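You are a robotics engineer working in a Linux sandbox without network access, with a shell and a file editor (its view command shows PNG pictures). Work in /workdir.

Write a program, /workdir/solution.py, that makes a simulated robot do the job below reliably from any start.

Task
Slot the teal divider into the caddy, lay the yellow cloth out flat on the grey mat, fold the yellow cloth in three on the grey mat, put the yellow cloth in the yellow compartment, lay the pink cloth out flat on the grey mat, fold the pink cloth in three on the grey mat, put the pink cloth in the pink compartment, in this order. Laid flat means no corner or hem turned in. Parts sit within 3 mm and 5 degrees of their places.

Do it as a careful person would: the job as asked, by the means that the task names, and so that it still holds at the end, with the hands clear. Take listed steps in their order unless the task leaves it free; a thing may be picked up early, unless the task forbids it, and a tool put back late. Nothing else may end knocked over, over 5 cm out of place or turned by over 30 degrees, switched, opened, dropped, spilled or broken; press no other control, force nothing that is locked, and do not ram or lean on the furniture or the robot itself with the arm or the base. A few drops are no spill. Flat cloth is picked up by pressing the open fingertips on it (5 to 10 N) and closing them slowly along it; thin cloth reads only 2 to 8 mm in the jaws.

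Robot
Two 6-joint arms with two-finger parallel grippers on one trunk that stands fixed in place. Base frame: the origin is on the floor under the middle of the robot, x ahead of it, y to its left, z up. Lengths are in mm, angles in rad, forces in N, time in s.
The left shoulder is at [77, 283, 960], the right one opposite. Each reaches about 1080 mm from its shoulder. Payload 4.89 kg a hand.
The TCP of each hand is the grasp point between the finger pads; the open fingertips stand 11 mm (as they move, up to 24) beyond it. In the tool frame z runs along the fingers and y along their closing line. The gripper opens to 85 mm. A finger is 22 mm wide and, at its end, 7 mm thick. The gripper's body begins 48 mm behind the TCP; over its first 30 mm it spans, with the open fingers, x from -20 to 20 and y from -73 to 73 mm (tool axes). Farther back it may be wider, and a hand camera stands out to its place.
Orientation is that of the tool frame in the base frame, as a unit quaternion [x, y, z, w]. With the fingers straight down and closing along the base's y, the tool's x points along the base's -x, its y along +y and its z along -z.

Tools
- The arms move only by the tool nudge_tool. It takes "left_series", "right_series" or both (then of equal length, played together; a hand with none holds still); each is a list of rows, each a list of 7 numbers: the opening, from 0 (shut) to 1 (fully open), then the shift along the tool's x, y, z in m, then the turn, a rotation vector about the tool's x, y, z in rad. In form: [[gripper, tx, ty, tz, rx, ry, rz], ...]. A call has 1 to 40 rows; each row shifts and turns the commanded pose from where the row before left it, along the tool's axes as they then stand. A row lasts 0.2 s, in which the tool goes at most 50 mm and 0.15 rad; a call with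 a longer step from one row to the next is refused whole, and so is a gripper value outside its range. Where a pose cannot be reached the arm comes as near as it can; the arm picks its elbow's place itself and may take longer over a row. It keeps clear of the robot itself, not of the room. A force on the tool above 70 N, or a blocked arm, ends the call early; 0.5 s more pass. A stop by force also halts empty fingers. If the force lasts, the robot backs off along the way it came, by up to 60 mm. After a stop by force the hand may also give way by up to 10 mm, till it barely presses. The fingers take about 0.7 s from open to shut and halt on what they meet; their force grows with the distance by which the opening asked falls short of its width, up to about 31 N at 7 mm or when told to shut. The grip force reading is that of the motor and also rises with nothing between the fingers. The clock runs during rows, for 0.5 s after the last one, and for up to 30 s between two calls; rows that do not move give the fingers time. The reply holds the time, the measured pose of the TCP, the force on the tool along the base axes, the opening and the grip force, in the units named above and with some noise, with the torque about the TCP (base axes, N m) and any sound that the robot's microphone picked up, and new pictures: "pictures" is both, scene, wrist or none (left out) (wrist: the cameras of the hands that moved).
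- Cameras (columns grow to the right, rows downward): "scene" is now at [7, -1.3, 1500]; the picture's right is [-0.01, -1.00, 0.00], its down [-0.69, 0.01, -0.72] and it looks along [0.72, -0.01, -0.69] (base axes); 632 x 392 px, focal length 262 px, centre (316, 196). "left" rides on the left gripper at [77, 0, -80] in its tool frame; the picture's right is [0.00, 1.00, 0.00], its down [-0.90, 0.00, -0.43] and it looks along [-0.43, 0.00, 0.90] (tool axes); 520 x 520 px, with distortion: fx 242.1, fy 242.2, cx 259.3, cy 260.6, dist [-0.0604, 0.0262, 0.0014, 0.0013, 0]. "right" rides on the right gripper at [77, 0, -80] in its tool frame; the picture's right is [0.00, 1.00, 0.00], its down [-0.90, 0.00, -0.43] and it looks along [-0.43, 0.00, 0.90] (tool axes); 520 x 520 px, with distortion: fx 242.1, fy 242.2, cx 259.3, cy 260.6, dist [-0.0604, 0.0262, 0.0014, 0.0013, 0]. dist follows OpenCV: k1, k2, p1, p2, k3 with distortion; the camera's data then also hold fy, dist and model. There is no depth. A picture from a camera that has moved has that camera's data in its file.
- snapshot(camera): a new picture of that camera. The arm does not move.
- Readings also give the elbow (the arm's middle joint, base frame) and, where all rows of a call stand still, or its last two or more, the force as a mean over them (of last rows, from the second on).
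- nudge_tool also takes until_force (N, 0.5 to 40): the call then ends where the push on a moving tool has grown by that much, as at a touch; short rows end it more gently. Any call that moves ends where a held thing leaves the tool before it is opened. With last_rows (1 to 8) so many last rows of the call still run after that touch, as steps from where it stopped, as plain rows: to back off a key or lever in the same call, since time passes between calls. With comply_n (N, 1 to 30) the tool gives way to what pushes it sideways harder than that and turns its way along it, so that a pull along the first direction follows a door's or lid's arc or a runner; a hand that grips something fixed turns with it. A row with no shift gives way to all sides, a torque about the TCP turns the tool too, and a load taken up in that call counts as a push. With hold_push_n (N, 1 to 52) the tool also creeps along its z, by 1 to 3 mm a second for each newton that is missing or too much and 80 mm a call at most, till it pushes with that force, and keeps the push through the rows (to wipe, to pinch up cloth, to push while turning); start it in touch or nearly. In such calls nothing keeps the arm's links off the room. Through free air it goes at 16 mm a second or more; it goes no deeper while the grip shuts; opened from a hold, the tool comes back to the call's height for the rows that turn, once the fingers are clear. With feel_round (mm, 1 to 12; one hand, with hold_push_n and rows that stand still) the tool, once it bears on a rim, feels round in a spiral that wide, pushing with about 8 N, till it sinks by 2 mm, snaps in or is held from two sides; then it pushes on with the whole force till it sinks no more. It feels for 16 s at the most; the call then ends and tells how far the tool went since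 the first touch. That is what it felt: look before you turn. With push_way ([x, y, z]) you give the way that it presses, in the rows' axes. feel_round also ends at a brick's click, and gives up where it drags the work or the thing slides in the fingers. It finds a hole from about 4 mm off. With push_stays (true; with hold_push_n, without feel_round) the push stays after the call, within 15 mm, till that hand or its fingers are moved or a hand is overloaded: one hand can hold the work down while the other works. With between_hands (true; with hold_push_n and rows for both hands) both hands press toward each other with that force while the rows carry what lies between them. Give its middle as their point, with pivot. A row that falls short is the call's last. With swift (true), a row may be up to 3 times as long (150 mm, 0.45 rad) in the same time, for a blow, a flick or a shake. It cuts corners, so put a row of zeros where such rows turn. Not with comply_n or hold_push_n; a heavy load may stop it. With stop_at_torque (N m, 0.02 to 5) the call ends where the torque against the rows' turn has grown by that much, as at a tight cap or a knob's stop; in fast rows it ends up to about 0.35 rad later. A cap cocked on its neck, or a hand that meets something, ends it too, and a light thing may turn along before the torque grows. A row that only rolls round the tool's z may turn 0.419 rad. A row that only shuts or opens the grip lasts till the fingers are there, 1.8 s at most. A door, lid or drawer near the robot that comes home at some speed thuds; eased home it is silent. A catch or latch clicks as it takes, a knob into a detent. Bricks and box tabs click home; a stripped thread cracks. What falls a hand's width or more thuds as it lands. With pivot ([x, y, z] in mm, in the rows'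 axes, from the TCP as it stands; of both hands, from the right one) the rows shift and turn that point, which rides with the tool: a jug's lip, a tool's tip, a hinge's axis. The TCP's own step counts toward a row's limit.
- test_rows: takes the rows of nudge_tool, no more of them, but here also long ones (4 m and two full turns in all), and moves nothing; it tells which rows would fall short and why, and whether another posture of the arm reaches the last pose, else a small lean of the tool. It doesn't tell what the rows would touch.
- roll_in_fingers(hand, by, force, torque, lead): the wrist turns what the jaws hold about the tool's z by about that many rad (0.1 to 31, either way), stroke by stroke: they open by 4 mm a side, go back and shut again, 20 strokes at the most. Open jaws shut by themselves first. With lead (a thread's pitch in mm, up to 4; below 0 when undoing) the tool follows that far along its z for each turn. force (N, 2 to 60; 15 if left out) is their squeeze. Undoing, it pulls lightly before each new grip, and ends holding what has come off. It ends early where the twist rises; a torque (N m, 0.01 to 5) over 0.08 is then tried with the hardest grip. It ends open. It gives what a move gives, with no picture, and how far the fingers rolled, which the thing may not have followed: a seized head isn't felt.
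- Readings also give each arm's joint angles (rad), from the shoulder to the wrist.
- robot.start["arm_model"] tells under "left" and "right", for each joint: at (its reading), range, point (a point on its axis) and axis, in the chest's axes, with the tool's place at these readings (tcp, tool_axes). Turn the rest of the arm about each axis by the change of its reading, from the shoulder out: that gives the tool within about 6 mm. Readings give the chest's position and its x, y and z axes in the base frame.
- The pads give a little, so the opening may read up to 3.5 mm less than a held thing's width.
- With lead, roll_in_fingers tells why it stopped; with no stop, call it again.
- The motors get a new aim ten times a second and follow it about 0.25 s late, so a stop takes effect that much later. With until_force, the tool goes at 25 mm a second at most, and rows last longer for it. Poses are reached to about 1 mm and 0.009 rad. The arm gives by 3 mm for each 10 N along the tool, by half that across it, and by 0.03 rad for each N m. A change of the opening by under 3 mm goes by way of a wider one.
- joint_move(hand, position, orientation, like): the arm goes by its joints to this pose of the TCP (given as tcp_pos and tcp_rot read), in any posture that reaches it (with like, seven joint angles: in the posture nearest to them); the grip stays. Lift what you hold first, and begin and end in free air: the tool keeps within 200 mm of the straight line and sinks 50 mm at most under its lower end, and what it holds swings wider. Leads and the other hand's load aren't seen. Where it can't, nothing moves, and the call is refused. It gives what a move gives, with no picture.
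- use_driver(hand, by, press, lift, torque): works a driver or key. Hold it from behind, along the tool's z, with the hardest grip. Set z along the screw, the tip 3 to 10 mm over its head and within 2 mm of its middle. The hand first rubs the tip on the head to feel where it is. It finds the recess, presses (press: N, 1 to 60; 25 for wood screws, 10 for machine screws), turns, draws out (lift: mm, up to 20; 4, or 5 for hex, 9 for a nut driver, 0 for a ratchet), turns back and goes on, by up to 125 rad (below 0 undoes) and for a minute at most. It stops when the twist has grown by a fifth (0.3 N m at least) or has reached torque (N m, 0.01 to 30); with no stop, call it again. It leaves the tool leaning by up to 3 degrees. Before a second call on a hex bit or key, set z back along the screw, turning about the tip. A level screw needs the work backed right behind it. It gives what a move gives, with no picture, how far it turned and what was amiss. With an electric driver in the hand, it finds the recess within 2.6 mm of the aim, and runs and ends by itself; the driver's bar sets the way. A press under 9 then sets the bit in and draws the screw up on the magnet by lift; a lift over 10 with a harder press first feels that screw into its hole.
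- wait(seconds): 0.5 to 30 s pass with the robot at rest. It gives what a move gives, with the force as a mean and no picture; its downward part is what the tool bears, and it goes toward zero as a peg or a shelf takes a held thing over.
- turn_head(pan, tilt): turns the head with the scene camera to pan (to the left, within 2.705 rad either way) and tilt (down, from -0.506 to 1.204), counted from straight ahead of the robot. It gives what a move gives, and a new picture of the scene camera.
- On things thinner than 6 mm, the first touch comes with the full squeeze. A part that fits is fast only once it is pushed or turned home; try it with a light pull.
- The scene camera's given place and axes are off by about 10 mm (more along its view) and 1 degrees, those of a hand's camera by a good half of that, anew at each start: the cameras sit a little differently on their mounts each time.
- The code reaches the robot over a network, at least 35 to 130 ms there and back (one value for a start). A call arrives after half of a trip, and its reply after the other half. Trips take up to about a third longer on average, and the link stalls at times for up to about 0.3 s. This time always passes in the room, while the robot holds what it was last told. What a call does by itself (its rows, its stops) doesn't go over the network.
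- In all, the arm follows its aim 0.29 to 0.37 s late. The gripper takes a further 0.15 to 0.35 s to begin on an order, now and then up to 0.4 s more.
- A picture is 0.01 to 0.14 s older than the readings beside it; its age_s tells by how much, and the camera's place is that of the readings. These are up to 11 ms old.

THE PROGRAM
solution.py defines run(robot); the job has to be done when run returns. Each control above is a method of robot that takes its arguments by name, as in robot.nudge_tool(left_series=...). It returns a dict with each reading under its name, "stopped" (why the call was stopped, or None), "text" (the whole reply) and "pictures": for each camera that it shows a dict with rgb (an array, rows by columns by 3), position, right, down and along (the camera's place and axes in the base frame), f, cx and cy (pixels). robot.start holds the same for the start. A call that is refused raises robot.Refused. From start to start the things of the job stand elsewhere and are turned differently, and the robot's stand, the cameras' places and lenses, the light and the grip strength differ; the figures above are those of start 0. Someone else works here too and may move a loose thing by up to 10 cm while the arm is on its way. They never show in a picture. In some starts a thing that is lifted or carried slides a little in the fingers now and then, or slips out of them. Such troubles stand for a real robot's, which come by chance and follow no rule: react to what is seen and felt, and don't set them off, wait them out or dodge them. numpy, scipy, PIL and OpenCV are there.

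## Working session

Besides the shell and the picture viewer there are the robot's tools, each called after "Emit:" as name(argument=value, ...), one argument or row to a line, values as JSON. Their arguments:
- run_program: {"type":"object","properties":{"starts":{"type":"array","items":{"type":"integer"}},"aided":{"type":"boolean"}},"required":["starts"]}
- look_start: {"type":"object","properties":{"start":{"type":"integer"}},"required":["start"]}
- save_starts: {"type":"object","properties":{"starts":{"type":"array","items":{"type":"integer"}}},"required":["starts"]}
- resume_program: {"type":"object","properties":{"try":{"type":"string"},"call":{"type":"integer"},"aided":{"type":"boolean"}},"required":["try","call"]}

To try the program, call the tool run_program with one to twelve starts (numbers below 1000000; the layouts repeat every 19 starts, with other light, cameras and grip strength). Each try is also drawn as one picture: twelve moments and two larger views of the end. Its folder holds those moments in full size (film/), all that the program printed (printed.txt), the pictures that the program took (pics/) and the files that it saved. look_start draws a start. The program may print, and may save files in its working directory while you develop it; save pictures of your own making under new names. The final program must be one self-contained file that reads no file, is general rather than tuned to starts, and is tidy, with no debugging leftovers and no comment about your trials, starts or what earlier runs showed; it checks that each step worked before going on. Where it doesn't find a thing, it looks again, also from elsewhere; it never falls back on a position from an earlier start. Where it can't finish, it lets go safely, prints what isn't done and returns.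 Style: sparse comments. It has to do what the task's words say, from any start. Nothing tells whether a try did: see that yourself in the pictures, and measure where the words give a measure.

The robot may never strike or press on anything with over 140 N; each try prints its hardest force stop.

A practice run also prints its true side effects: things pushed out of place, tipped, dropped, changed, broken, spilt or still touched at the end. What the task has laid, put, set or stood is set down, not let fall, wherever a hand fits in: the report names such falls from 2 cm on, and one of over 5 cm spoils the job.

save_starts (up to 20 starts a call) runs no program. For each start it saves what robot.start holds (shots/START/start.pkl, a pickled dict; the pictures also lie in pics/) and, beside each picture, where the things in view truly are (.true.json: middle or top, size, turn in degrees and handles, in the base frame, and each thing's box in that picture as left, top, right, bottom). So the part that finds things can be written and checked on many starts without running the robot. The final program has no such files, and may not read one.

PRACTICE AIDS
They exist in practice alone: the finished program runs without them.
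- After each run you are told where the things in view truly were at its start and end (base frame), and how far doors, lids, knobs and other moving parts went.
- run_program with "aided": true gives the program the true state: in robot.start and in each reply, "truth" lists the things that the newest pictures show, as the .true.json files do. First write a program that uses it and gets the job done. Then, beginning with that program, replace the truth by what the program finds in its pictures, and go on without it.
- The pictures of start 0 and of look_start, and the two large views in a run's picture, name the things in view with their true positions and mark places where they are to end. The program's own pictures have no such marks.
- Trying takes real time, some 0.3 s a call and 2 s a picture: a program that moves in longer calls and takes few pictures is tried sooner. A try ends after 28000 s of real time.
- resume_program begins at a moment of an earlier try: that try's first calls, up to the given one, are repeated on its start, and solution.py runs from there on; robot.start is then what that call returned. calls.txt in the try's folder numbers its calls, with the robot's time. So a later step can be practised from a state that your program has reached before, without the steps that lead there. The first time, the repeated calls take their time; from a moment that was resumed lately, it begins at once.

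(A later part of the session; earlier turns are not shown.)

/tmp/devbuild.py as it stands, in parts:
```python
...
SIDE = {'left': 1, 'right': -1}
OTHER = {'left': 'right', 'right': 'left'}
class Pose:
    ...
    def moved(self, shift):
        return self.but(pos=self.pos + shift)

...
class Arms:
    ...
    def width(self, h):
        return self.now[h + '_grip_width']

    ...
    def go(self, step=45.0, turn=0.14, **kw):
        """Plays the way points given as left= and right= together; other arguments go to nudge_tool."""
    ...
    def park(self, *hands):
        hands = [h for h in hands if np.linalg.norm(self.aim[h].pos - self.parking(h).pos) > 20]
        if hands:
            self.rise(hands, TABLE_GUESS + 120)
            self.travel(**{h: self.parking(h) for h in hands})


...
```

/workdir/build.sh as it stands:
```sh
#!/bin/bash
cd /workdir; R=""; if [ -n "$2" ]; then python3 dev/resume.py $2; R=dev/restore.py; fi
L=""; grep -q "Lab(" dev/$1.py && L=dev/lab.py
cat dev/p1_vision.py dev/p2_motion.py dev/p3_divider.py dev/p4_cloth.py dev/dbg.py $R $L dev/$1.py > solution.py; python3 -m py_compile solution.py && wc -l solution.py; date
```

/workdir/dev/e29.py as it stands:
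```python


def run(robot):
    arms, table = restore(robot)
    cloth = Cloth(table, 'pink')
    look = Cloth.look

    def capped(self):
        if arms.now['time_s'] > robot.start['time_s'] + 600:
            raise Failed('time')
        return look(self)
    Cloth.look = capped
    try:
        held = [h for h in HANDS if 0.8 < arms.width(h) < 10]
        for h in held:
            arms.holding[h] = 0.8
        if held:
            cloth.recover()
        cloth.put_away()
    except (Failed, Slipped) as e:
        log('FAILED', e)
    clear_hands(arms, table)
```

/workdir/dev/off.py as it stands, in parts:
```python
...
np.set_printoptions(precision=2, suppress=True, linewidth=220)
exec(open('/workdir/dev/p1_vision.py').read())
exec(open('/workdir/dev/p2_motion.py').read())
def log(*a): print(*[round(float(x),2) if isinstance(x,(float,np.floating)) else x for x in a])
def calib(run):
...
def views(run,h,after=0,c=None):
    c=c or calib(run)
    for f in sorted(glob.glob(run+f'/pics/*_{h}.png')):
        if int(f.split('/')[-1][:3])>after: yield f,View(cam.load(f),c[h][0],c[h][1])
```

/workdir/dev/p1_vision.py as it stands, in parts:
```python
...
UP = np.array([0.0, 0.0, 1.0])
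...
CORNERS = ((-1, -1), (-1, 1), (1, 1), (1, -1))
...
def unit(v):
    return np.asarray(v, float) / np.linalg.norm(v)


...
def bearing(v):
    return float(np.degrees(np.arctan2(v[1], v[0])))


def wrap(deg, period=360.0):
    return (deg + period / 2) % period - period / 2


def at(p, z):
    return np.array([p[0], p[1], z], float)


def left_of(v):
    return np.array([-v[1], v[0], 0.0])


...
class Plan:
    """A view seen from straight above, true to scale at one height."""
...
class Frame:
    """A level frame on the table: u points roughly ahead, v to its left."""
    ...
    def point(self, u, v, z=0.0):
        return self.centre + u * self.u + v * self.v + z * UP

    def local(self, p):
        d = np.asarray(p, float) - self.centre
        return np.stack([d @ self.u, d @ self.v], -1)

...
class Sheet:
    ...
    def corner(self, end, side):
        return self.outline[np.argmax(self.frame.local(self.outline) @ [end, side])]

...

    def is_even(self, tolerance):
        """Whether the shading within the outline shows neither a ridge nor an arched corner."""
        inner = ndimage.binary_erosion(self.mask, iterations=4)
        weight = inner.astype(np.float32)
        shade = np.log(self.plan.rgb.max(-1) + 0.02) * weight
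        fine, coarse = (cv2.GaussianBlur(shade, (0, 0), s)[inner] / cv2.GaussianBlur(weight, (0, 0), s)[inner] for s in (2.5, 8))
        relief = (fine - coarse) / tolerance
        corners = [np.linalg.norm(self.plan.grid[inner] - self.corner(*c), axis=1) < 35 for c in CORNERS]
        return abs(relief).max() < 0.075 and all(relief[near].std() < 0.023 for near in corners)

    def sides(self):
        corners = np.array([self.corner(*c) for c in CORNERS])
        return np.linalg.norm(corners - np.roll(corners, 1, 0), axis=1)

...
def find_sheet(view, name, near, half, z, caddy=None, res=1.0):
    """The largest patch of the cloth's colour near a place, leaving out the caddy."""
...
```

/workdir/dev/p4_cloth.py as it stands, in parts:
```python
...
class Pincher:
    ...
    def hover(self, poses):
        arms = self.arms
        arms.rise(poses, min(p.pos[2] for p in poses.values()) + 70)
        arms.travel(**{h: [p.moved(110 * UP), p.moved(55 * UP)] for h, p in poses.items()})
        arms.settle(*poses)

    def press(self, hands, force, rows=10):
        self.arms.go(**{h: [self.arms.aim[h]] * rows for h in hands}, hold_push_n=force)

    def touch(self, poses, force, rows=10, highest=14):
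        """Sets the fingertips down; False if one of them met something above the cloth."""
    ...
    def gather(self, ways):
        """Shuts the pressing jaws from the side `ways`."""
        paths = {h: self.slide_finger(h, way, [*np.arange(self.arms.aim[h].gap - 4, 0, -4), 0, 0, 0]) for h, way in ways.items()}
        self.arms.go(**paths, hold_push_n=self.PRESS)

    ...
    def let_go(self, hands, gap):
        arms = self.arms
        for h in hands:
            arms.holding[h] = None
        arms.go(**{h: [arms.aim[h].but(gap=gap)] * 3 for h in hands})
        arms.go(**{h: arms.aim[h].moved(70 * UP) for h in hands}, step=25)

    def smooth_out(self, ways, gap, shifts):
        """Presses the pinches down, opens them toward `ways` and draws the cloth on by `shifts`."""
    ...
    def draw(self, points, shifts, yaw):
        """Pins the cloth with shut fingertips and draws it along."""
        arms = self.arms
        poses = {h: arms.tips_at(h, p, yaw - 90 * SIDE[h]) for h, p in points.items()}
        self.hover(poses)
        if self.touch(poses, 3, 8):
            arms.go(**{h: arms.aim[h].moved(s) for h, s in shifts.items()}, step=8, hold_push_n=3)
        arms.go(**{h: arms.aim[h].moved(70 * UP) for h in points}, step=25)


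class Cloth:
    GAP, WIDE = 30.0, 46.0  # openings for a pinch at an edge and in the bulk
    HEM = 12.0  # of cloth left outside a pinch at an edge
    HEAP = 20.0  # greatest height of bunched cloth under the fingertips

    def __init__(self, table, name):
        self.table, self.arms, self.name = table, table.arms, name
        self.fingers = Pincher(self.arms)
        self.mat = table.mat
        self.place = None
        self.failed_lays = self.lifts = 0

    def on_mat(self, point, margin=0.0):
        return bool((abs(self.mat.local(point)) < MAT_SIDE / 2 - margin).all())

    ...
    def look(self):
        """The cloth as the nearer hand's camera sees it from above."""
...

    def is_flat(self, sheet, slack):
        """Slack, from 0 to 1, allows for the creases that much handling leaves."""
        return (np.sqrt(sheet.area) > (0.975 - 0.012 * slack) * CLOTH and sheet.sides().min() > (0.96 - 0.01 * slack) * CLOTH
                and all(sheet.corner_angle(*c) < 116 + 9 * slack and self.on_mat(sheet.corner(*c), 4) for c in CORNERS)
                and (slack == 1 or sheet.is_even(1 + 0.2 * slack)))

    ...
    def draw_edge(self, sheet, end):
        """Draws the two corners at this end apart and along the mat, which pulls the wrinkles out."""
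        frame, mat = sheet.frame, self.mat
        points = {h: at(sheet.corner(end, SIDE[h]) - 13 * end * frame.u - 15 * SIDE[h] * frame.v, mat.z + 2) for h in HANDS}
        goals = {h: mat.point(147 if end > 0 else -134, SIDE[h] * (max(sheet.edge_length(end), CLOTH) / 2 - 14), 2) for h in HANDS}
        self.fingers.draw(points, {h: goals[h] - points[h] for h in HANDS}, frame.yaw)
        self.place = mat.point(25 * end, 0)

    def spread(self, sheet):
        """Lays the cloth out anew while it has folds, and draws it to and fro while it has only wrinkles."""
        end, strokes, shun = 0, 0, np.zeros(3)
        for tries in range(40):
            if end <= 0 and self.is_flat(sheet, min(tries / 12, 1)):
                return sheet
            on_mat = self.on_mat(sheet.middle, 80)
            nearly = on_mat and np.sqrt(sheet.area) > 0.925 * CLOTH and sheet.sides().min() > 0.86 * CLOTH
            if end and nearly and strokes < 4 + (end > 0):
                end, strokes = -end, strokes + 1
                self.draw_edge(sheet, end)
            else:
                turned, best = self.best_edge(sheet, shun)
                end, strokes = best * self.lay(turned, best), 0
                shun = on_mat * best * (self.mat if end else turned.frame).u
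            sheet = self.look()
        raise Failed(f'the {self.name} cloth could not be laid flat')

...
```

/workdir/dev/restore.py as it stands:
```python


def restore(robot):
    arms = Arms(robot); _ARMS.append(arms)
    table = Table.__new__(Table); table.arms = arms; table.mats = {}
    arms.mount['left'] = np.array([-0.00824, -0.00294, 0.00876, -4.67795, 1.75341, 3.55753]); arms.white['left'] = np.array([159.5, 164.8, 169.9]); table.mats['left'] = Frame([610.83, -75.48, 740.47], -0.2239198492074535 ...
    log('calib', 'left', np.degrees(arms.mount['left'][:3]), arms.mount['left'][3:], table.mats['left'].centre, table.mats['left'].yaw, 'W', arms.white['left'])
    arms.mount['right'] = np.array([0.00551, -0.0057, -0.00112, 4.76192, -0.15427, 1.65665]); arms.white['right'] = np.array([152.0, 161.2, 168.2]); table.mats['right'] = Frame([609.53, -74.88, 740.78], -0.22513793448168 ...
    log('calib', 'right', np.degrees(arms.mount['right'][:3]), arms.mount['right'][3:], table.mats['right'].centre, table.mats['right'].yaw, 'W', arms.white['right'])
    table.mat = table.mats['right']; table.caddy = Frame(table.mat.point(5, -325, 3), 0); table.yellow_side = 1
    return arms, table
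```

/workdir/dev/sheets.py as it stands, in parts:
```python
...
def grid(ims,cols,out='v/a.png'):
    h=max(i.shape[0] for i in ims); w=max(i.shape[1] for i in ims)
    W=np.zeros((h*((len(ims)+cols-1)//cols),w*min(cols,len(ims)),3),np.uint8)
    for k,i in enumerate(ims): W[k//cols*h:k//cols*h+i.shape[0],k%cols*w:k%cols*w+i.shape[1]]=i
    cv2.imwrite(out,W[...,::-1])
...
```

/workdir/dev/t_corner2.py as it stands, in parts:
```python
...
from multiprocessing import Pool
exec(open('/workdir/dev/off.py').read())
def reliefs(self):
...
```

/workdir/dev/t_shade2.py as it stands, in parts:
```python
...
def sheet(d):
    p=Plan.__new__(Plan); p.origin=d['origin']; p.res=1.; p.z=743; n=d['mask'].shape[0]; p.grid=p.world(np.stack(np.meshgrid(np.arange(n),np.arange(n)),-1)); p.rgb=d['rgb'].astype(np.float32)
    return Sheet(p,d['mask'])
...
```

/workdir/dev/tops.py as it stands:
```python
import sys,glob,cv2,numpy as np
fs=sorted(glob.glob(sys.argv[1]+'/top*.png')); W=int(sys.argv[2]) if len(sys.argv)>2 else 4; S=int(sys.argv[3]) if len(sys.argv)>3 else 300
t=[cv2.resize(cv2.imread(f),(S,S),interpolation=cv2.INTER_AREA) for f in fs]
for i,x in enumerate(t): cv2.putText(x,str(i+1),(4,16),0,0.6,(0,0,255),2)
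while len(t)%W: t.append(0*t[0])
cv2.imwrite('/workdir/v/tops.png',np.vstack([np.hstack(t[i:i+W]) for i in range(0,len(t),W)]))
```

View /workdir/v/corner.png

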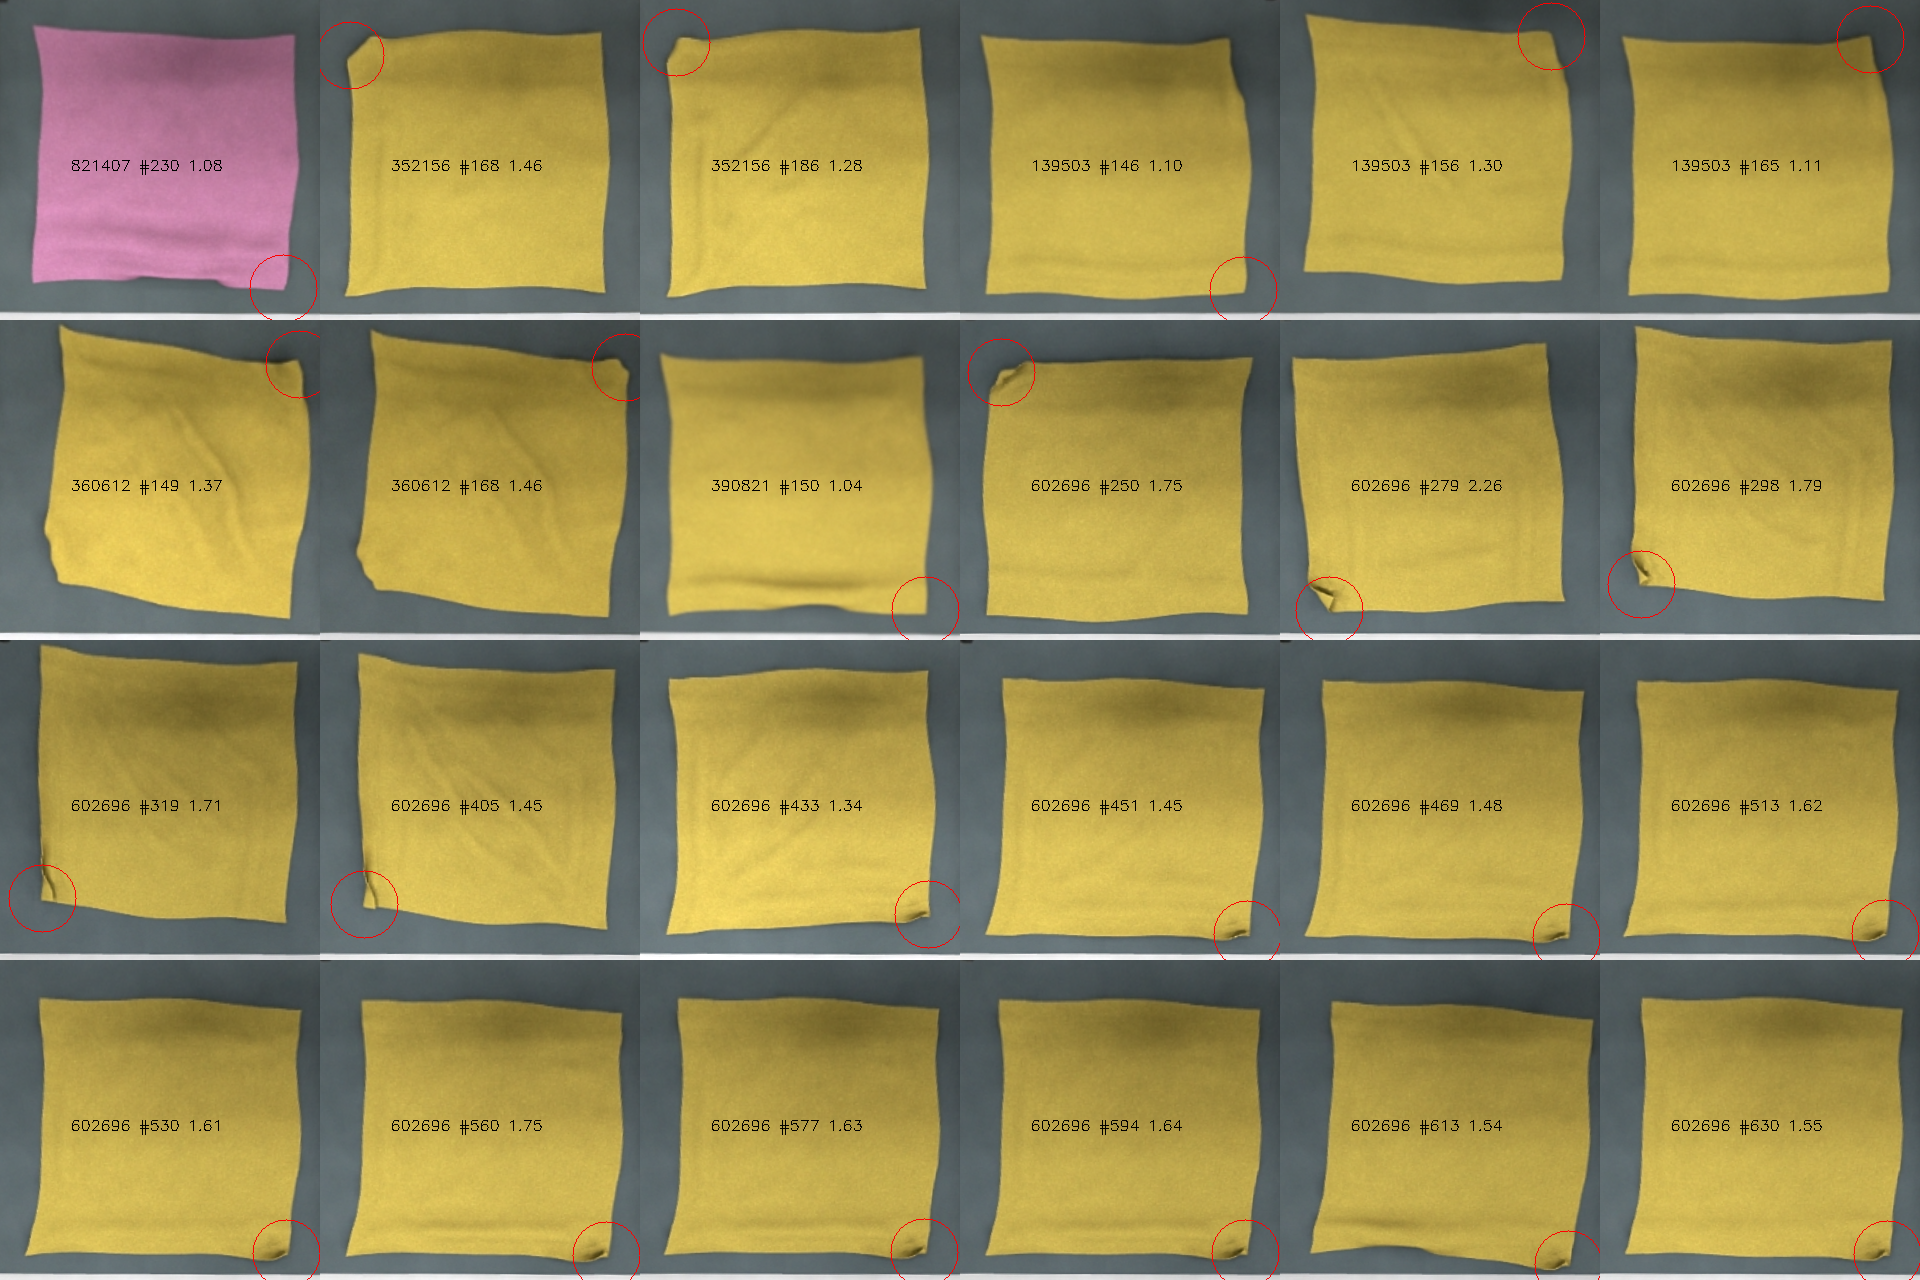

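```bash
cd /workdir && cp dev/p1_vision.py dev/p1_049.py && grep -n "^def wrap" -A4 dev/p1_vision.py && python3 - <<'EOF'
p='dev/p1_vision.py'; s=open(p).read()
a=s.index("    def is_even(self, tolerance):"); b=s.index("    def sides(self):")
s=s[:a]+'''    def relief(self):
        """The strongest shading within the outline, and how much the shading varies at each corner."""
        inner = ndimage.binary_erosion(self.mask, iterations=4)
        weight = inner.astype(np.float32)
        shade = np.log(self.plan.rgb.max(-1) + 0.02) * weight
        fine, coarse = (cv2.GaussianBlur(shade, (0, 0), s)[inner] / cv2.GaussianBlur(weight, (0, 0), s)[inner] for s in (2.5, 8))
        near = {c: np.linalg.norm(self.plan.grid[inner] - self.corner(*c), axis=1) < 35 for c in CORNERS}
        return abs(fine - coarse).max(), {c: (fine - coarse)[near[c]].std() for c in CORNERS}

    def is_even(self, tolerance):
        """Whether the shading shows neither a ridge nor an arched corner."""
        ridge, corners = self.relief()
        return ridge < 0.075 * tolerance and max(corners.values()) < 0.023 * tolerance

    def dog_ear(self):
        """A corner that is turned up and casts a shadow, as (its place when flat, the way out across its crease)."""
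        (end, side), shadow = max(self.relief()[1].items(), key=lambda item: item[1])
        tip = self.corner(end, -side) + self.corner(-end, side) - self.corner(-end, -side)
        rim = self.outline[np.linalg.norm(self.outline - self.corner(end, side), axis=1) < 50]
        ways = [end * cos * self.frame.u + side * sin * self.frame.v for cos, sin, _ in map(heading, range(15, 76, 10))]
        depths = [((tip - rim) @ way).min() for way in ways]
        return (tip, ways[np.argmax(depths)]) if shadow > 0.03 else None

'''+s[b:]
open(p,'w').write(s)
p='dev/p4_cloth.py'; s=open(p).read()
s=s.replace('''        arms.go(**{h: arms.aim[h].moved(70 * UP) for h in points}, step=25)

''','''        arms.go(**{h: arms.aim[h].moved(70 * UP) for h in points}, step=25)

    def bend_back(self, h, point, way):
        """Skims a flap open and pinches its crease the other way, so that it doesn't spring back."""
        arms = self.arms
        pose = self.pose(h, point, wrap(bearing(way), 180) - 90 * SIDE[h], 24).moved(-44 * way)
        self.hover({h: pose})
        if not self.touch({h: pose}, 3, 8):
            return self.let_go([h], 24)
        skimming = arms.aim[h].moved(3.5 * UP)
        arms.go(**{h: [skimming, skimming, skimming.moved(44 * way)]}, step=4)
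        self.press([h], self.PRESS)
        self.gather({h: way})
        log('  bent', arms.width(h))
        self.smooth_out({h: way}, 28, {h: 0 * way})

''',1)
s=s.replace('''    def spread(self, sheet):''','''    def uncurl(self, sheet):
        tip, way = sheet.dog_ear()
        h = 'left' if sheet.frame.local(tip)[1] > 0 else 'right'
        inset = (7, 3, 11)[self.uncurls % 3]
        self.uncurls += 1
        log('NOTE uncurl', sheet.frame.local(tip), bearing(way), inset)
        self.arms.park(OTHER[h])
        self.fingers.bend_back(h, at(tip + inset * unit(sheet.middle - tip) - 15 * way, self.mat.z + 2), way)

    def spread(self, sheet):''',1)
s=s.replace("self.failed_lays = self.lifts = 0","self.failed_lays = self.uncurls = self.lifts = 0")
s=s.replace('''                self.draw_edge(sheet, end)
            else:
''','''                self.draw_edge(sheet, end)
            elif end and nearly and tries < laid + 12 and sheet.dog_ear():
                self.uncurl(sheet)
                strokes = 2
            else:
                laid = tries
''',1)
s=s.replace("end, strokes, shun = 0, 0, np.zeros(3)","end, strokes, laid, shun = 0, 0, 0, np.zeros(3)")
open(p,'w').write(s)
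EOF
cat > dev/t_corner.py <<'EOF'
import sys,glob,json
exec(open('/workdir/dev/off.py').read())
run='/workdir/runs/049_start602696'; c=calib(run); m=c['right'][2]; caddy=Frame(m.point(5,-325,3),0)
tiles=[]
for f,v in views(run,'right',110,c):
    n=int(f.split('/')[-1][:3])
    if n not in (232,250,279,298,319,369,387,405,433,451,469,513,530,560,594,630): continue
    sh=find_sheet(v,'yellow',m.centre,260,m.z+1,caddy)
    tip,way=sh.dog_ear(); pt=tip+7*unit(sh.middle-tip)-15*way
    p=Plan(v,tip+25*unit(sh.middle-tip),48,m.z+1,0.4)
    im=np.ascontiguousarray(np.clip(p.rgb*235,0,255).astype(np.uint8)); px=lambda q:tuple(((q[:2]-p.origin)/0.4).round().astype(int).tolist())
    cv2.circle(im,px(tip),3,(255,0,0),-1)
    for s in (-1,1): cv2.polylines(im,[np.array([px(pt+s*a*way+b*left_of(way)) for a,b in ((12,-11),(19,-11),(19,11),(12,11))])],True,(0,0,255),1)
    im=np.ascontiguousarray(im.transpose(1,0,2)[::-1,::-1,::-1][:240,:240]); cv2.putText(im,f'#{n}',(4,16),0,0.6,(0,0,255),2); tiles.append(im)
cv2.imwrite('/workdir/v/corner.png',np.vstack([np.hstack(tiles[i:i+8]) for i in range(0,len(tiles),8)]))
EOF
python3 dev/t_corner.py
```

```text
40:def wrap(deg, period=360.0):
41-    return (deg + period / 2) % period - period / 2
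42-
43-
44-def at(p, z):
```

View /workdir/v/corner.png

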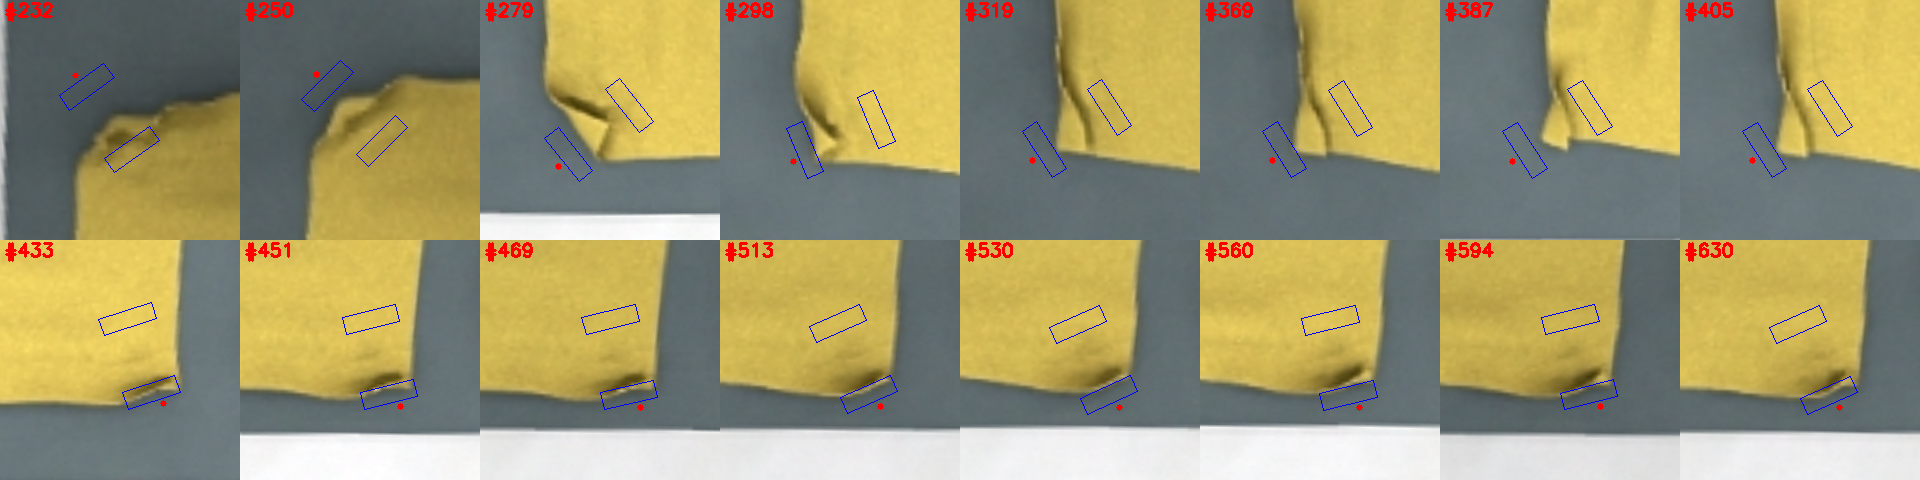

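```bash
cd /workdir && python3 - <<'EOF'
p='dev/p1_vision.py'; s=open(p).read()
s=s.replace('''        depths = [((tip - rim) @ way).min() for way in ways]
        return (tip, ways[np.argmax(depths)]) if shadow > 0.03 else None
''','''        depth, way = max(((((tip - rim) @ way).min(), way) for way in ways), key=lambda o: o[0])
        return (tip + max(12 - depth, 0) * way, way) if shadow > 0.03 else None
''')
open(p,'w').write(s)
EOF
cat > dev/e31.py <<'EOF'


def run(robot):
    arms, table = restore(robot)
    cloth = Cloth(table, 'yellow'); cloth.place = table.mat.centre
    sheet = cloth.look()
    for k in range(3):
        if not sheet.dog_ear():
            break
        cloth.uncurl(sheet)
        for end in (1, -1, 0):
            sheet = cloth.look()
            log('   flat', [cloth.is_flat(sheet, s) for s in (0, 0.7, 1)], sheet.relief()[0], 1000 * np.array(list(sheet.relief()[1].values())))
            if end:
                cloth.draw_edge(sheet, end)
EOF
./build.sh e31 049_start602696
```

```text
1834 solution.py
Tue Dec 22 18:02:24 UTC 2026
```

Emit:
resume_program(
  try="049_start602696",
  call=215,
  aided=true,
)

```text
start 602696: the program ran to its end; ended at 602 s after 99 calls; force stops 0; side effects: none; picture: runs/054_start602696/film.png
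truly, at the start (base frame, mm): caddy divider middle [843.0, -91.0, 768.0], turned -87.0 degrees; yellow cloth middle [616.0, 233.0, 756.0]; grey mat top [610.0, -75.0, 742.0], turned -90.0 degrees; yellow compartment top [615.0, -335.0, 745.0], turned -90.0 degrees; pink cloth middle [788.0, 262.0, 757.0]; pink compartment top [615.0, -465.0, 745.0], turned -90.0 degrees; cloth caddy middle [615.0, -400.0, 760.0], turned -90.0 degrees; wash tub middle [704.0, 250.0, 757.0], turned -81.0 degrees; ring cutter middle [665.0, 420.0, 750.0], turned -90.0 degrees; tin middle [565.0, 420.0, 749.0], turned -78.0 degrees; divider rest middle [843.0, -91.0, 749.0], turned -87.0 degrees; pink box right side middle [641.0, 518.0, 741.0], turned to 0.0 degrees (shut 90.0, open 0.0); pink box right front ear middle [539.0, 518.0, 741.0], turned to -0.0 degrees (shut 90.0, open 0.0)
truly, at the end (base frame, mm): caddy divider middle [620.0, -400.0, 767.0], turned 0.0 degrees; yellow cloth middle [593.0, -70.0, 743.0]; grey mat top [610.0, -75.0, 742.0], turned -90.0 degrees; yellow compartment top [620.0, -336.0, 745.0], turned -90.0 degrees; pink cloth middle [786.0, 261.0, 757.0]; pink compartment top [620.0, -466.0, 745.0], turned -90.0 degrees; tin middle [565.0, 420.0, 749.0], turned -78.0 degrees; wash tub middle [704.0, 250.0, 757.0], turned -81.0 degrees; ring cutter middle [665.0, 420.0, 750.0], turned -90.0 degrees; pink box right front ear middle [539.0, 518.0, 741.0], turned to -0.0 degrees (shut 90.0, open 0.0); divider rest middle [842.0, -91.0, 749.0], turned -87.0 degrees; pink box right side middle [641.0, 518.0, 741.0], turned to 0.0 degrees (shut 90.0, open 0.0); pink box right back ear middle [743.0, 518.0, 741.0], turned to 0.0 degrees (shut 90.0, open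 0.0); cloth caddy middle [620.0, -401.0, 760.0], turned -90.0 degrees; pink box wall top middle [511.0, 630.0, 741.0], turned to -0.0 degrees (shut 90.0, open 0.0); pink box front wall middle [540.0, 630.0, 741.0], turned to -0.0 degrees (shut 90.0, open 0.0)
truly, parts that move: pink box right side turns from 90 (shut) to 0 (open) degrees: 0 at the start, 0 to 0 on the way, 0 at the end; pink box right front ear turns from 90 (shut) to 0 (open) degrees: -0 at the start, -0 to -0 on the way, -0 at the end; pink box right back ear turns from 90 (shut) to 0 (open) degrees: 0 at the start, 0 to 0 on the way, 0 at the end; pink box front wall turns from 90 (shut) to 0 (open) degrees: -0 at the start, -0 to -0 on the way, -0 at the end; pink box wall top turns from 90 (shut) to 0 (open) degrees: -0 at the start, -0 to -0 on the way, -0 at the end; pink box inner wall turns from 90 (shut) to 0 (open) degrees: -0 at the start, -0 to -0 on the way, -0 at the end
```

```bash
cd /workdir && python3 dev/tops.py runs/054_start602696 4 480; grep -v touch runs/054_start602696/log.txt | cut -c1-200; grep snapshot runs/049_start602696/calls.txt | sed -n '50,75p' | tr '\n' ';'
```

```text
 403.4 calib left [-0.47 -0.17  0.5 ] [-4.68  1.75  3.56] [610.83 -75.48 740.47] -0.22 W [159.5 164.8 169.9]
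 403.4 calib right [ 0.32 -0.33 -0.06] [ 4.76 -0.15  1.66] [609.53 -74.88 740.78] -0.23 W [152.  161.2 168.2]
 404.3 SHEET 1 [-21.   2.] 1 size [263. 269.] side 255 ang [102, 98, 137, 95] sides [252. 257. 242. 247.] top [(13.0, [2, 1, 3, 4])]
 404.3 NOTE uncurl [128.47 124.79] 45.62 7
 424.4   bent 0.1
 434.4 SHEET 2 [-12.  11.] 1 size [262. 268.] side 255 ang [95, 98, 111, 94] sides [254. 258. 250. 253.] top [(12.0, [2, 2, 5, 4])]
 434.4    flat [np.False_, np.False_, True] 0.13 [ 8.7   5.92 31.36  6.92]
 452.9 SHEET 3 [2. 6.] 0 size [268. 266.] side 255 ang [98, 94, 116, 95] sides [253. 255. 247. 254.] top [(10.0, [2, 1, 7, 4])]
 452.9    flat [np.False_, np.False_, True] 0.15 [ 9.14  4.73 31.55 13.46]
 469.4 SHEET 4 [-18.   1.] 0 size [263. 269.] side 256 ang [98, 98, 120, 90] sides [253. 259. 249. 255.] top [(11.0, [2, 1, 7, 3])]
 469.4    flat [np.False_, np.False_, True] 0.16 [ 9.43  5.15 34.54  5.14]
 469.4 NOTE uncurl [133.49 130.49] 45.0 3
 490.5   bent 1.7
 500.3 SHEET 5 [-15.   4.] 0 size [261. 268.] side 255 ang [98, 94, 136, 90] sides [252. 258. 246. 247.] top [(16.0, [2, 0, 6, 4])]
 500.3    flat [np.False_, np.False_, np.False_] 0.18 [ 8.41  5.67 45.16  6.2 ]
 519.8 SHEET 6 [-1.  3.] 0 size [263. 268.] side 256 ang [98, 95, 139, 90] sides [255. 258. 248. 249.] top [(10.0, [2, 1, 5, 4])]
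 519.8    flat [np.False_, False, False] 0.18 [ 7.41  5.12 32.71  6.7 ]
 535.6 SHEET 7 [-17.   3.] 0 size [265. 268.] side 256 ang [98, 95, 127, 95] sides [254. 259. 251. 248.] top [(10.0, [2, 1, 8, 4])]
 535.6    flat [np.False_, False, False] 0.18 [ 8.64  5.77 34.35  5.44]
 535.6 NOTE uncurl [128.73 128.54] 55.0 11
 556.7   bent 4.2
 568.3 SHEET 8 [-15.   5.] 0 size [264. 266.] side 256 ang [98, 95, 111, 90] sides [253. 258. 248. 256.] top [(8.0, [2, 1, 4, 3])]
 568.3    flat [np.False_, np.True_, True] 0.04 [ 8.5   5.41 11.56  5.72]
 585.1 SHEET 9 [23. 15.] -5 size [263. 268.] side 256 ang [99, 98, 119, 94] sides [252. 257. 253. 256.] top [(8.0, [3, 2, 2, 4])]
 585.1    flat [False, False, False] 0.05 [ 7.78  6.21  8.56 17.32]
 601.6 SHEET 10 [-17.   4.] 0 size [263. 267.] side 256 ang [95, 98, 110, 95] sides [254. 257. 252. 256.] top [(8.0, [2, 1, 1, 3])]
 601.6    flat [np.True_, np.True_, True] 0.04 [8.39 5.49 8.17 5.32]
242 459.4 s snapshot;250 476.0 s snapshot;260 494.6 s snapshot;270 512.8 s snapshot;279 530.3 s snapshot;282 535.7 s snapshot;298 571.4 s snapshot;301 579.1 s snapshot;317 614.3 s snapshot;326 631.6 s snapshot;335 648.7 s snapshot;343 665.0 s snapshot;352 682.6 s snapshot;360 699.0 s snapshot;363 704.2 s snapshot;379 739.8 s snapshot;387 756.6 s snapshot;396 774.1 s snapshot;404 790.6 s snapshot;413 808.3 s snapshot;421 824.5 s snapshot;424 829.7 s snapshot;445 871.4 s snapshot;455 889.9 s snapshot;463 906.4 s snapshot;472 924.2 s snapshot;
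```

View /workdir/v/tops.png

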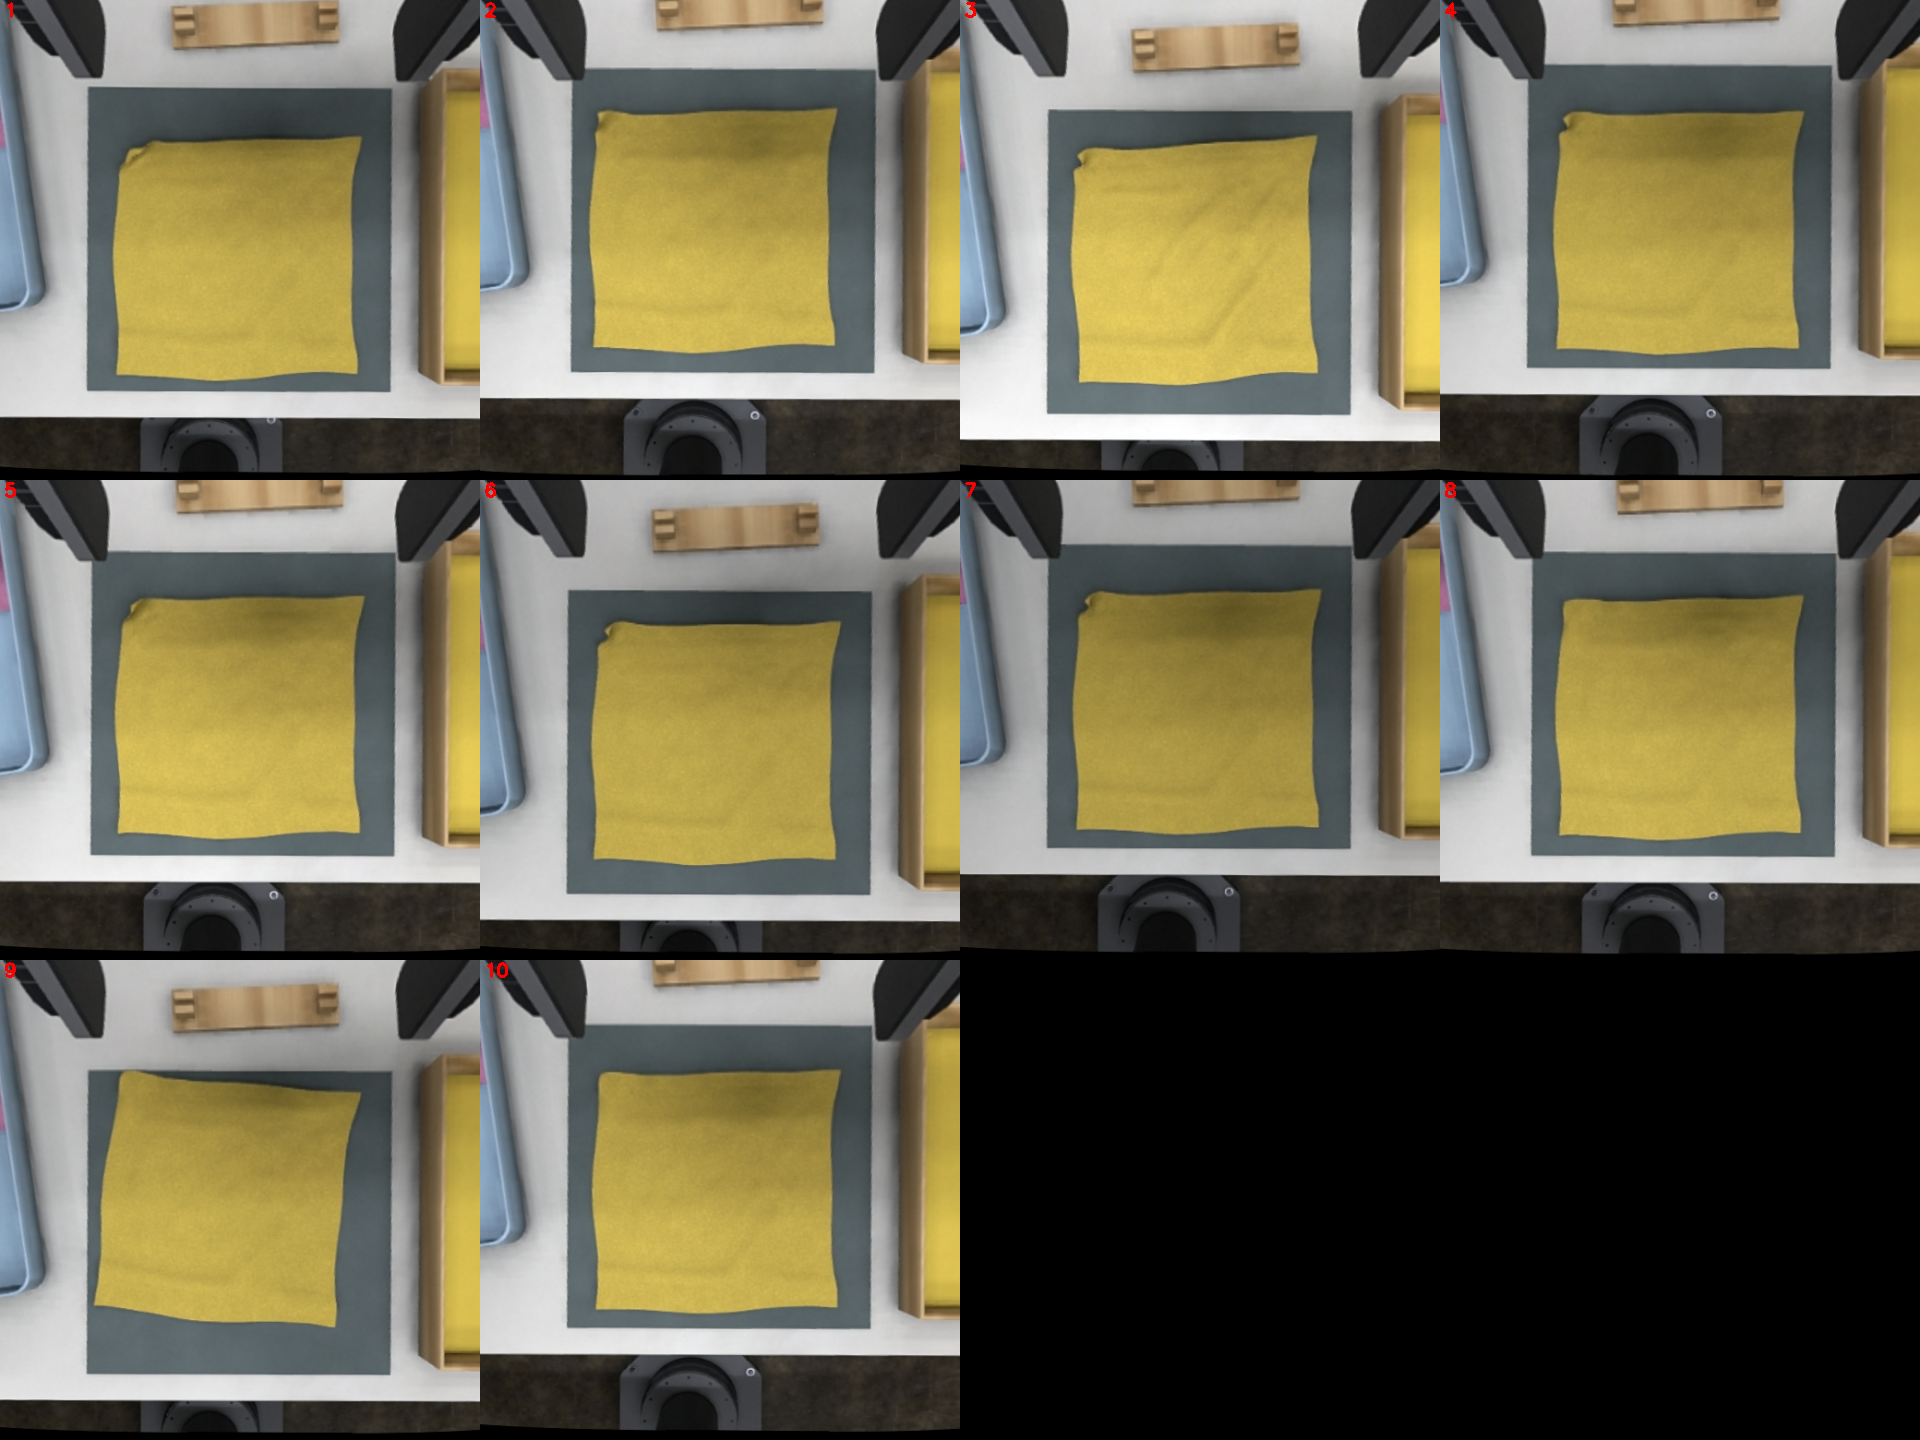

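```bash
cd /workdir && python3 - <<'EOF'
p='dev/p4_cloth.py'; s=open(p).read()
a=s.index("    def uncurl(self, sheet):"); b=s.index("    def spread(self, sheet):")
s=s[:a]+'''    def uncurl(self, sheet):
        for inset in (11, 15, 8):
            ear = sheet.dog_ear()
            if not ear:
                break
            tip, way = ear
            h = 'left' if sheet.frame.local(tip)[1] > 0 else 'right'
            log('NOTE uncurl', sheet.frame.local(tip), bearing(way), inset)
            self.arms.park(OTHER[h])
            self.fingers.bend_back(h, at(tip + inset * unit(sheet.middle - tip) - 15 * way, self.mat.z + 2), way)
            sheet = self.look()

'''+s[b:]
s=s.replace("self.failed_lays = self.uncurls = self.lifts = 0","self.failed_lays = self.lifts = 0")
s=s.replace("tries < laid + 12","tries < laid + 10")
s=s.replace('''    def is_flat(self, sheet, slack):
        """Slack, from 0 to 1, allows for the creases that much handling leaves."""
''','''    def is_flat(self, sheet, handled):
        """The limits widen with the times that the cloth was handled, as that leaves creases."""
        slack = min(handled / 12, 1)
''')
s=s.replace("and (slack == 1 or sheet.is_even(1 + 0.2 * slack)))","and sheet.is_even(1.03 + (handled / 20) ** 2))")
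s=s.replace("self.is_flat(sheet, min(tries / 12, 1))","self.is_flat(sheet, tries)")
open(p,'w').write(s)
EOF
sed -i "s/'pink'/'yellow'/" dev/e29.py; ./build.sh e29 049_start602696
```

```text
1845 solution.py
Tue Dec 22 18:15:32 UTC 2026
```

Emit:
resume_program(
  try="049_start602696",
  call=215,
  aided=true,
)

```text
start 602696: the program ran to its end; ended at 946 s after 267 calls; force stops 0; side effects: none; picture: runs/055_start602696/film.png
truly, at the start (base frame, mm): caddy divider middle [843.0, -91.0, 768.0], turned -87.0 degrees; yellow cloth middle [616.0, 233.0, 756.0]; grey mat top [610.0, -75.0, 742.0], turned -90.0 degrees; yellow compartment top [615.0, -335.0, 745.0], turned -90.0 degrees; pink cloth middle [788.0, 262.0, 757.0]; pink compartment top [615.0, -465.0, 745.0], turned -90.0 degrees; cloth caddy middle [615.0, -400.0, 760.0], turned -90.0 degrees; wash tub middle [704.0, 250.0, 757.0], turned -81.0 degrees; ring cutter middle [665.0, 420.0, 750.0], turned -90.0 degrees; tin middle [565.0, 420.0, 749.0], turned -78.0 degrees; divider rest middle [843.0, -91.0, 749.0], turned -87.0 degrees; pink box right side middle [641.0, 518.0, 741.0], turned to 0.0 degrees (shut 90.0, open 0.0); pink box right front ear middle [539.0, 518.0, 741.0], turned to -0.0 degrees (shut 90.0, open 0.0)
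truly, at the end (base frame, mm): caddy divider middle [620.0, -400.0, 767.0], turned 0.0 degrees; yellow cloth middle [612.0, -330.0, 751.0]; grey mat top [610.0, -75.0, 742.0], turned -90.0 degrees; yellow compartment top [620.0, -336.0, 745.0], turned -90.0 degrees; pink cloth middle [786.0, 261.0, 757.0]; pink compartment top [620.0, -466.0, 745.0], turned -90.0 degrees; tin middle [565.0, 420.0, 749.0], turned -78.0 degrees; pink box right front ear middle [539.0, 518.0, 741.0], turned to -0.0 degrees (shut 90.0, open 0.0); cloth caddy middle [620.0, -401.0, 760.0], turned -90.0 degrees; ring cutter middle [665.0, 420.0, 750.0], turned -90.0 degrees; pink box right side middle [641.0, 518.0, 741.0], turned to 0.0 degrees (shut 90.0, open 0.0); pink box inner wall middle [483.0, 630.0, 741.0], turned to -0.0 degrees (shut 90.0, open 0.0); pink box wall top middle [511.0, 630.0, 741.0], turned to -0.0 degrees (shut 90.0, open 0.0); pink box front wall middle [540.0, 630.0, 741.0], turned to -0.0 degrees (shut 90.0, open 0.0); pink box middle [641.0, 630.0, 741.0], turned -90.0 degrees; pink box right back ear middle [743.0, 518.0, 741.0], turned to 0.0 degrees (shut 90.0, open 0.0)
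truly, parts that move: pink box right side turns from 90 (shut) to 0 (open) degrees: 0 at the start, 0 to 0 on the way, 0 at the end; pink box right front ear turns from 90 (shut) to 0 (open) degrees: -0 at the start, -0 to -0 on the way, -0 at the end; pink box right back ear turns from 90 (shut) to 0 (open) degrees: 0 at the start, 0 to 0 on the way, 0 at the end; pink box front wall turns from 90 (shut) to 0 (open) degrees: -0 at the start, -0 to -0 on the way, -0 at the end; pink box wall top turns from 90 (shut) to 0 (open) degrees: -0 at the start, -0 to -0 on the way, -0 at the end; pink box inner wall turns from 90 (shut) to 0 (open) degrees: -0 at the start, -0 to -0 on the way, -0 at the end; pink box right lid wing turns from 90 (shut) to 0 (open) degrees: 0 at the start, 0 to 0 on the way, 0 at the end; pink box left front ear turns from 90 (shut) to 0 (open) degrees: -0 at the start, -0 to -0 on the way, -0 at the end
```

```bash
cd /workdir && python3 dev/tops.py runs/055_start602696 5 384; grep -E "SHEET|NOTE|bent|STORED|FAILED|hanging" runs/055_start602696/log.txt | cut -c1-200
```

```text
 410.5 SHEET 1 [-21.   2.] 1 size [263. 268.] side 255 ang [99, 95, 144, 90] sides [254. 257. 238. 250.] top [(13.0, [2, 1, 5, 4])]
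 448.8 SHEET 2 [-23.  -1.] 0 size [261. 271.] side 255 ang [98, 94, 142, 95] sides [253. 259. 240. 249.] top [(13.0, [3, 1, 4, 4])]
 466.2 SHEET 3 [24. 26.] -8 size [258. 270.] side 254 ang [91, 94, 140, 81] sides [251. 258. 246. 251.] top [(13.0, [3, 2, 6, 3])]
 483.1 SHEET 4 [-19.   5.] 0 size [262. 267.] side 255 ang [95, 98, 149, 90] sides [254. 258. 245. 251.] top [(13.0, [2, 1, 5, 4])]
 501.0 SHEET 5 [10.  3.] 0 size [263. 268.] side 256 ang [94, 94, 99, 90] sides [254. 258. 252. 260.] top [(13.0, [2, 1, 4, 4])]
 517.2 SHEET 6 [-17.  -0.] 0 size [262. 268.] side 256 ang [98, 94, 102, 90] sides [255. 258. 253. 260.] top [(15.0, [4, 2, 7, 4])]
 575.3 SHEET 7 [ -3. -42.] 10 size [264. 148.] side 164 ang [180, 111, 129, 127] sides [208. 100. 209. 113.] top [(40.0, [60, 5, 8, 5])]
 627.7 SHEET 8 [58. -7.] -5 size [173. 321.] side 175 ang [174, 111, 145, 128] sides [ 87. 166. 205. 309.] top [(26.0, [85, 5, 15, 11])]
 667.6 SHEET 9 [-33. -23.] -9 size [237. 259.] side 213 ang [114, 102, 123, 92] sides [149. 243. 230. 221.] top [(29.0, [6, 1, 4, 2])]
 706.9 SHEET 10 [87. 20.] -22 size [227. 266.] side 210 ang [104, 119, 145, 152] sides [216. 234. 119. 261.] top [(22.0, [1, 2, 7, 2])]
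 733.1 NOTE set down
 743.6 SHEET 11 [-14.  -1.] -2 size [249. 253.] side 240 ang [111, 124, 94, 127] sides [219. 243. 242. 237.] top [(18.0, [1, 4, 4, 2])]
 790.3 SHEET 12 [-36.  -6.] -2 size [235. 261.] side 239 ang [102, 111, 98, 123] sides [230. 246. 231. 245.] top [(21.0, [1, 2, 3, 1])]
 827.6 SHEET 13 [26. -7.] 3 size [262. 263.] side 252 ang [102, 85, 90, 119] sides [252. 253. 251. 248.] top [(12.0, [1, 1, 3, 3])]
 844.6 SHEET 14 [-16.  -5.] -1 size [264. 263.] side 255 ang [102, 90, 94, 115] sides [253. 255. 255. 251.] top [(9.0, [2, 2, 3, 4])]
 877.8 SHEET 15 [69. -6.] -2 size [ 90. 266.] side 146 ang [111, 94, 94, 116] sides [ 79. 260.  78. 261.] top [(21.0, [0, 4, 3, 5])]
 899.0 NOTE squeeze [7.9]
 910.5 NOTE regather [2.4]
 915.2   hanging 100 46.25
 943.4 STORED 0.34 [] [([[121, -31], [113, 49], [-142, 32], [-134, -38]], 25.0)]
```

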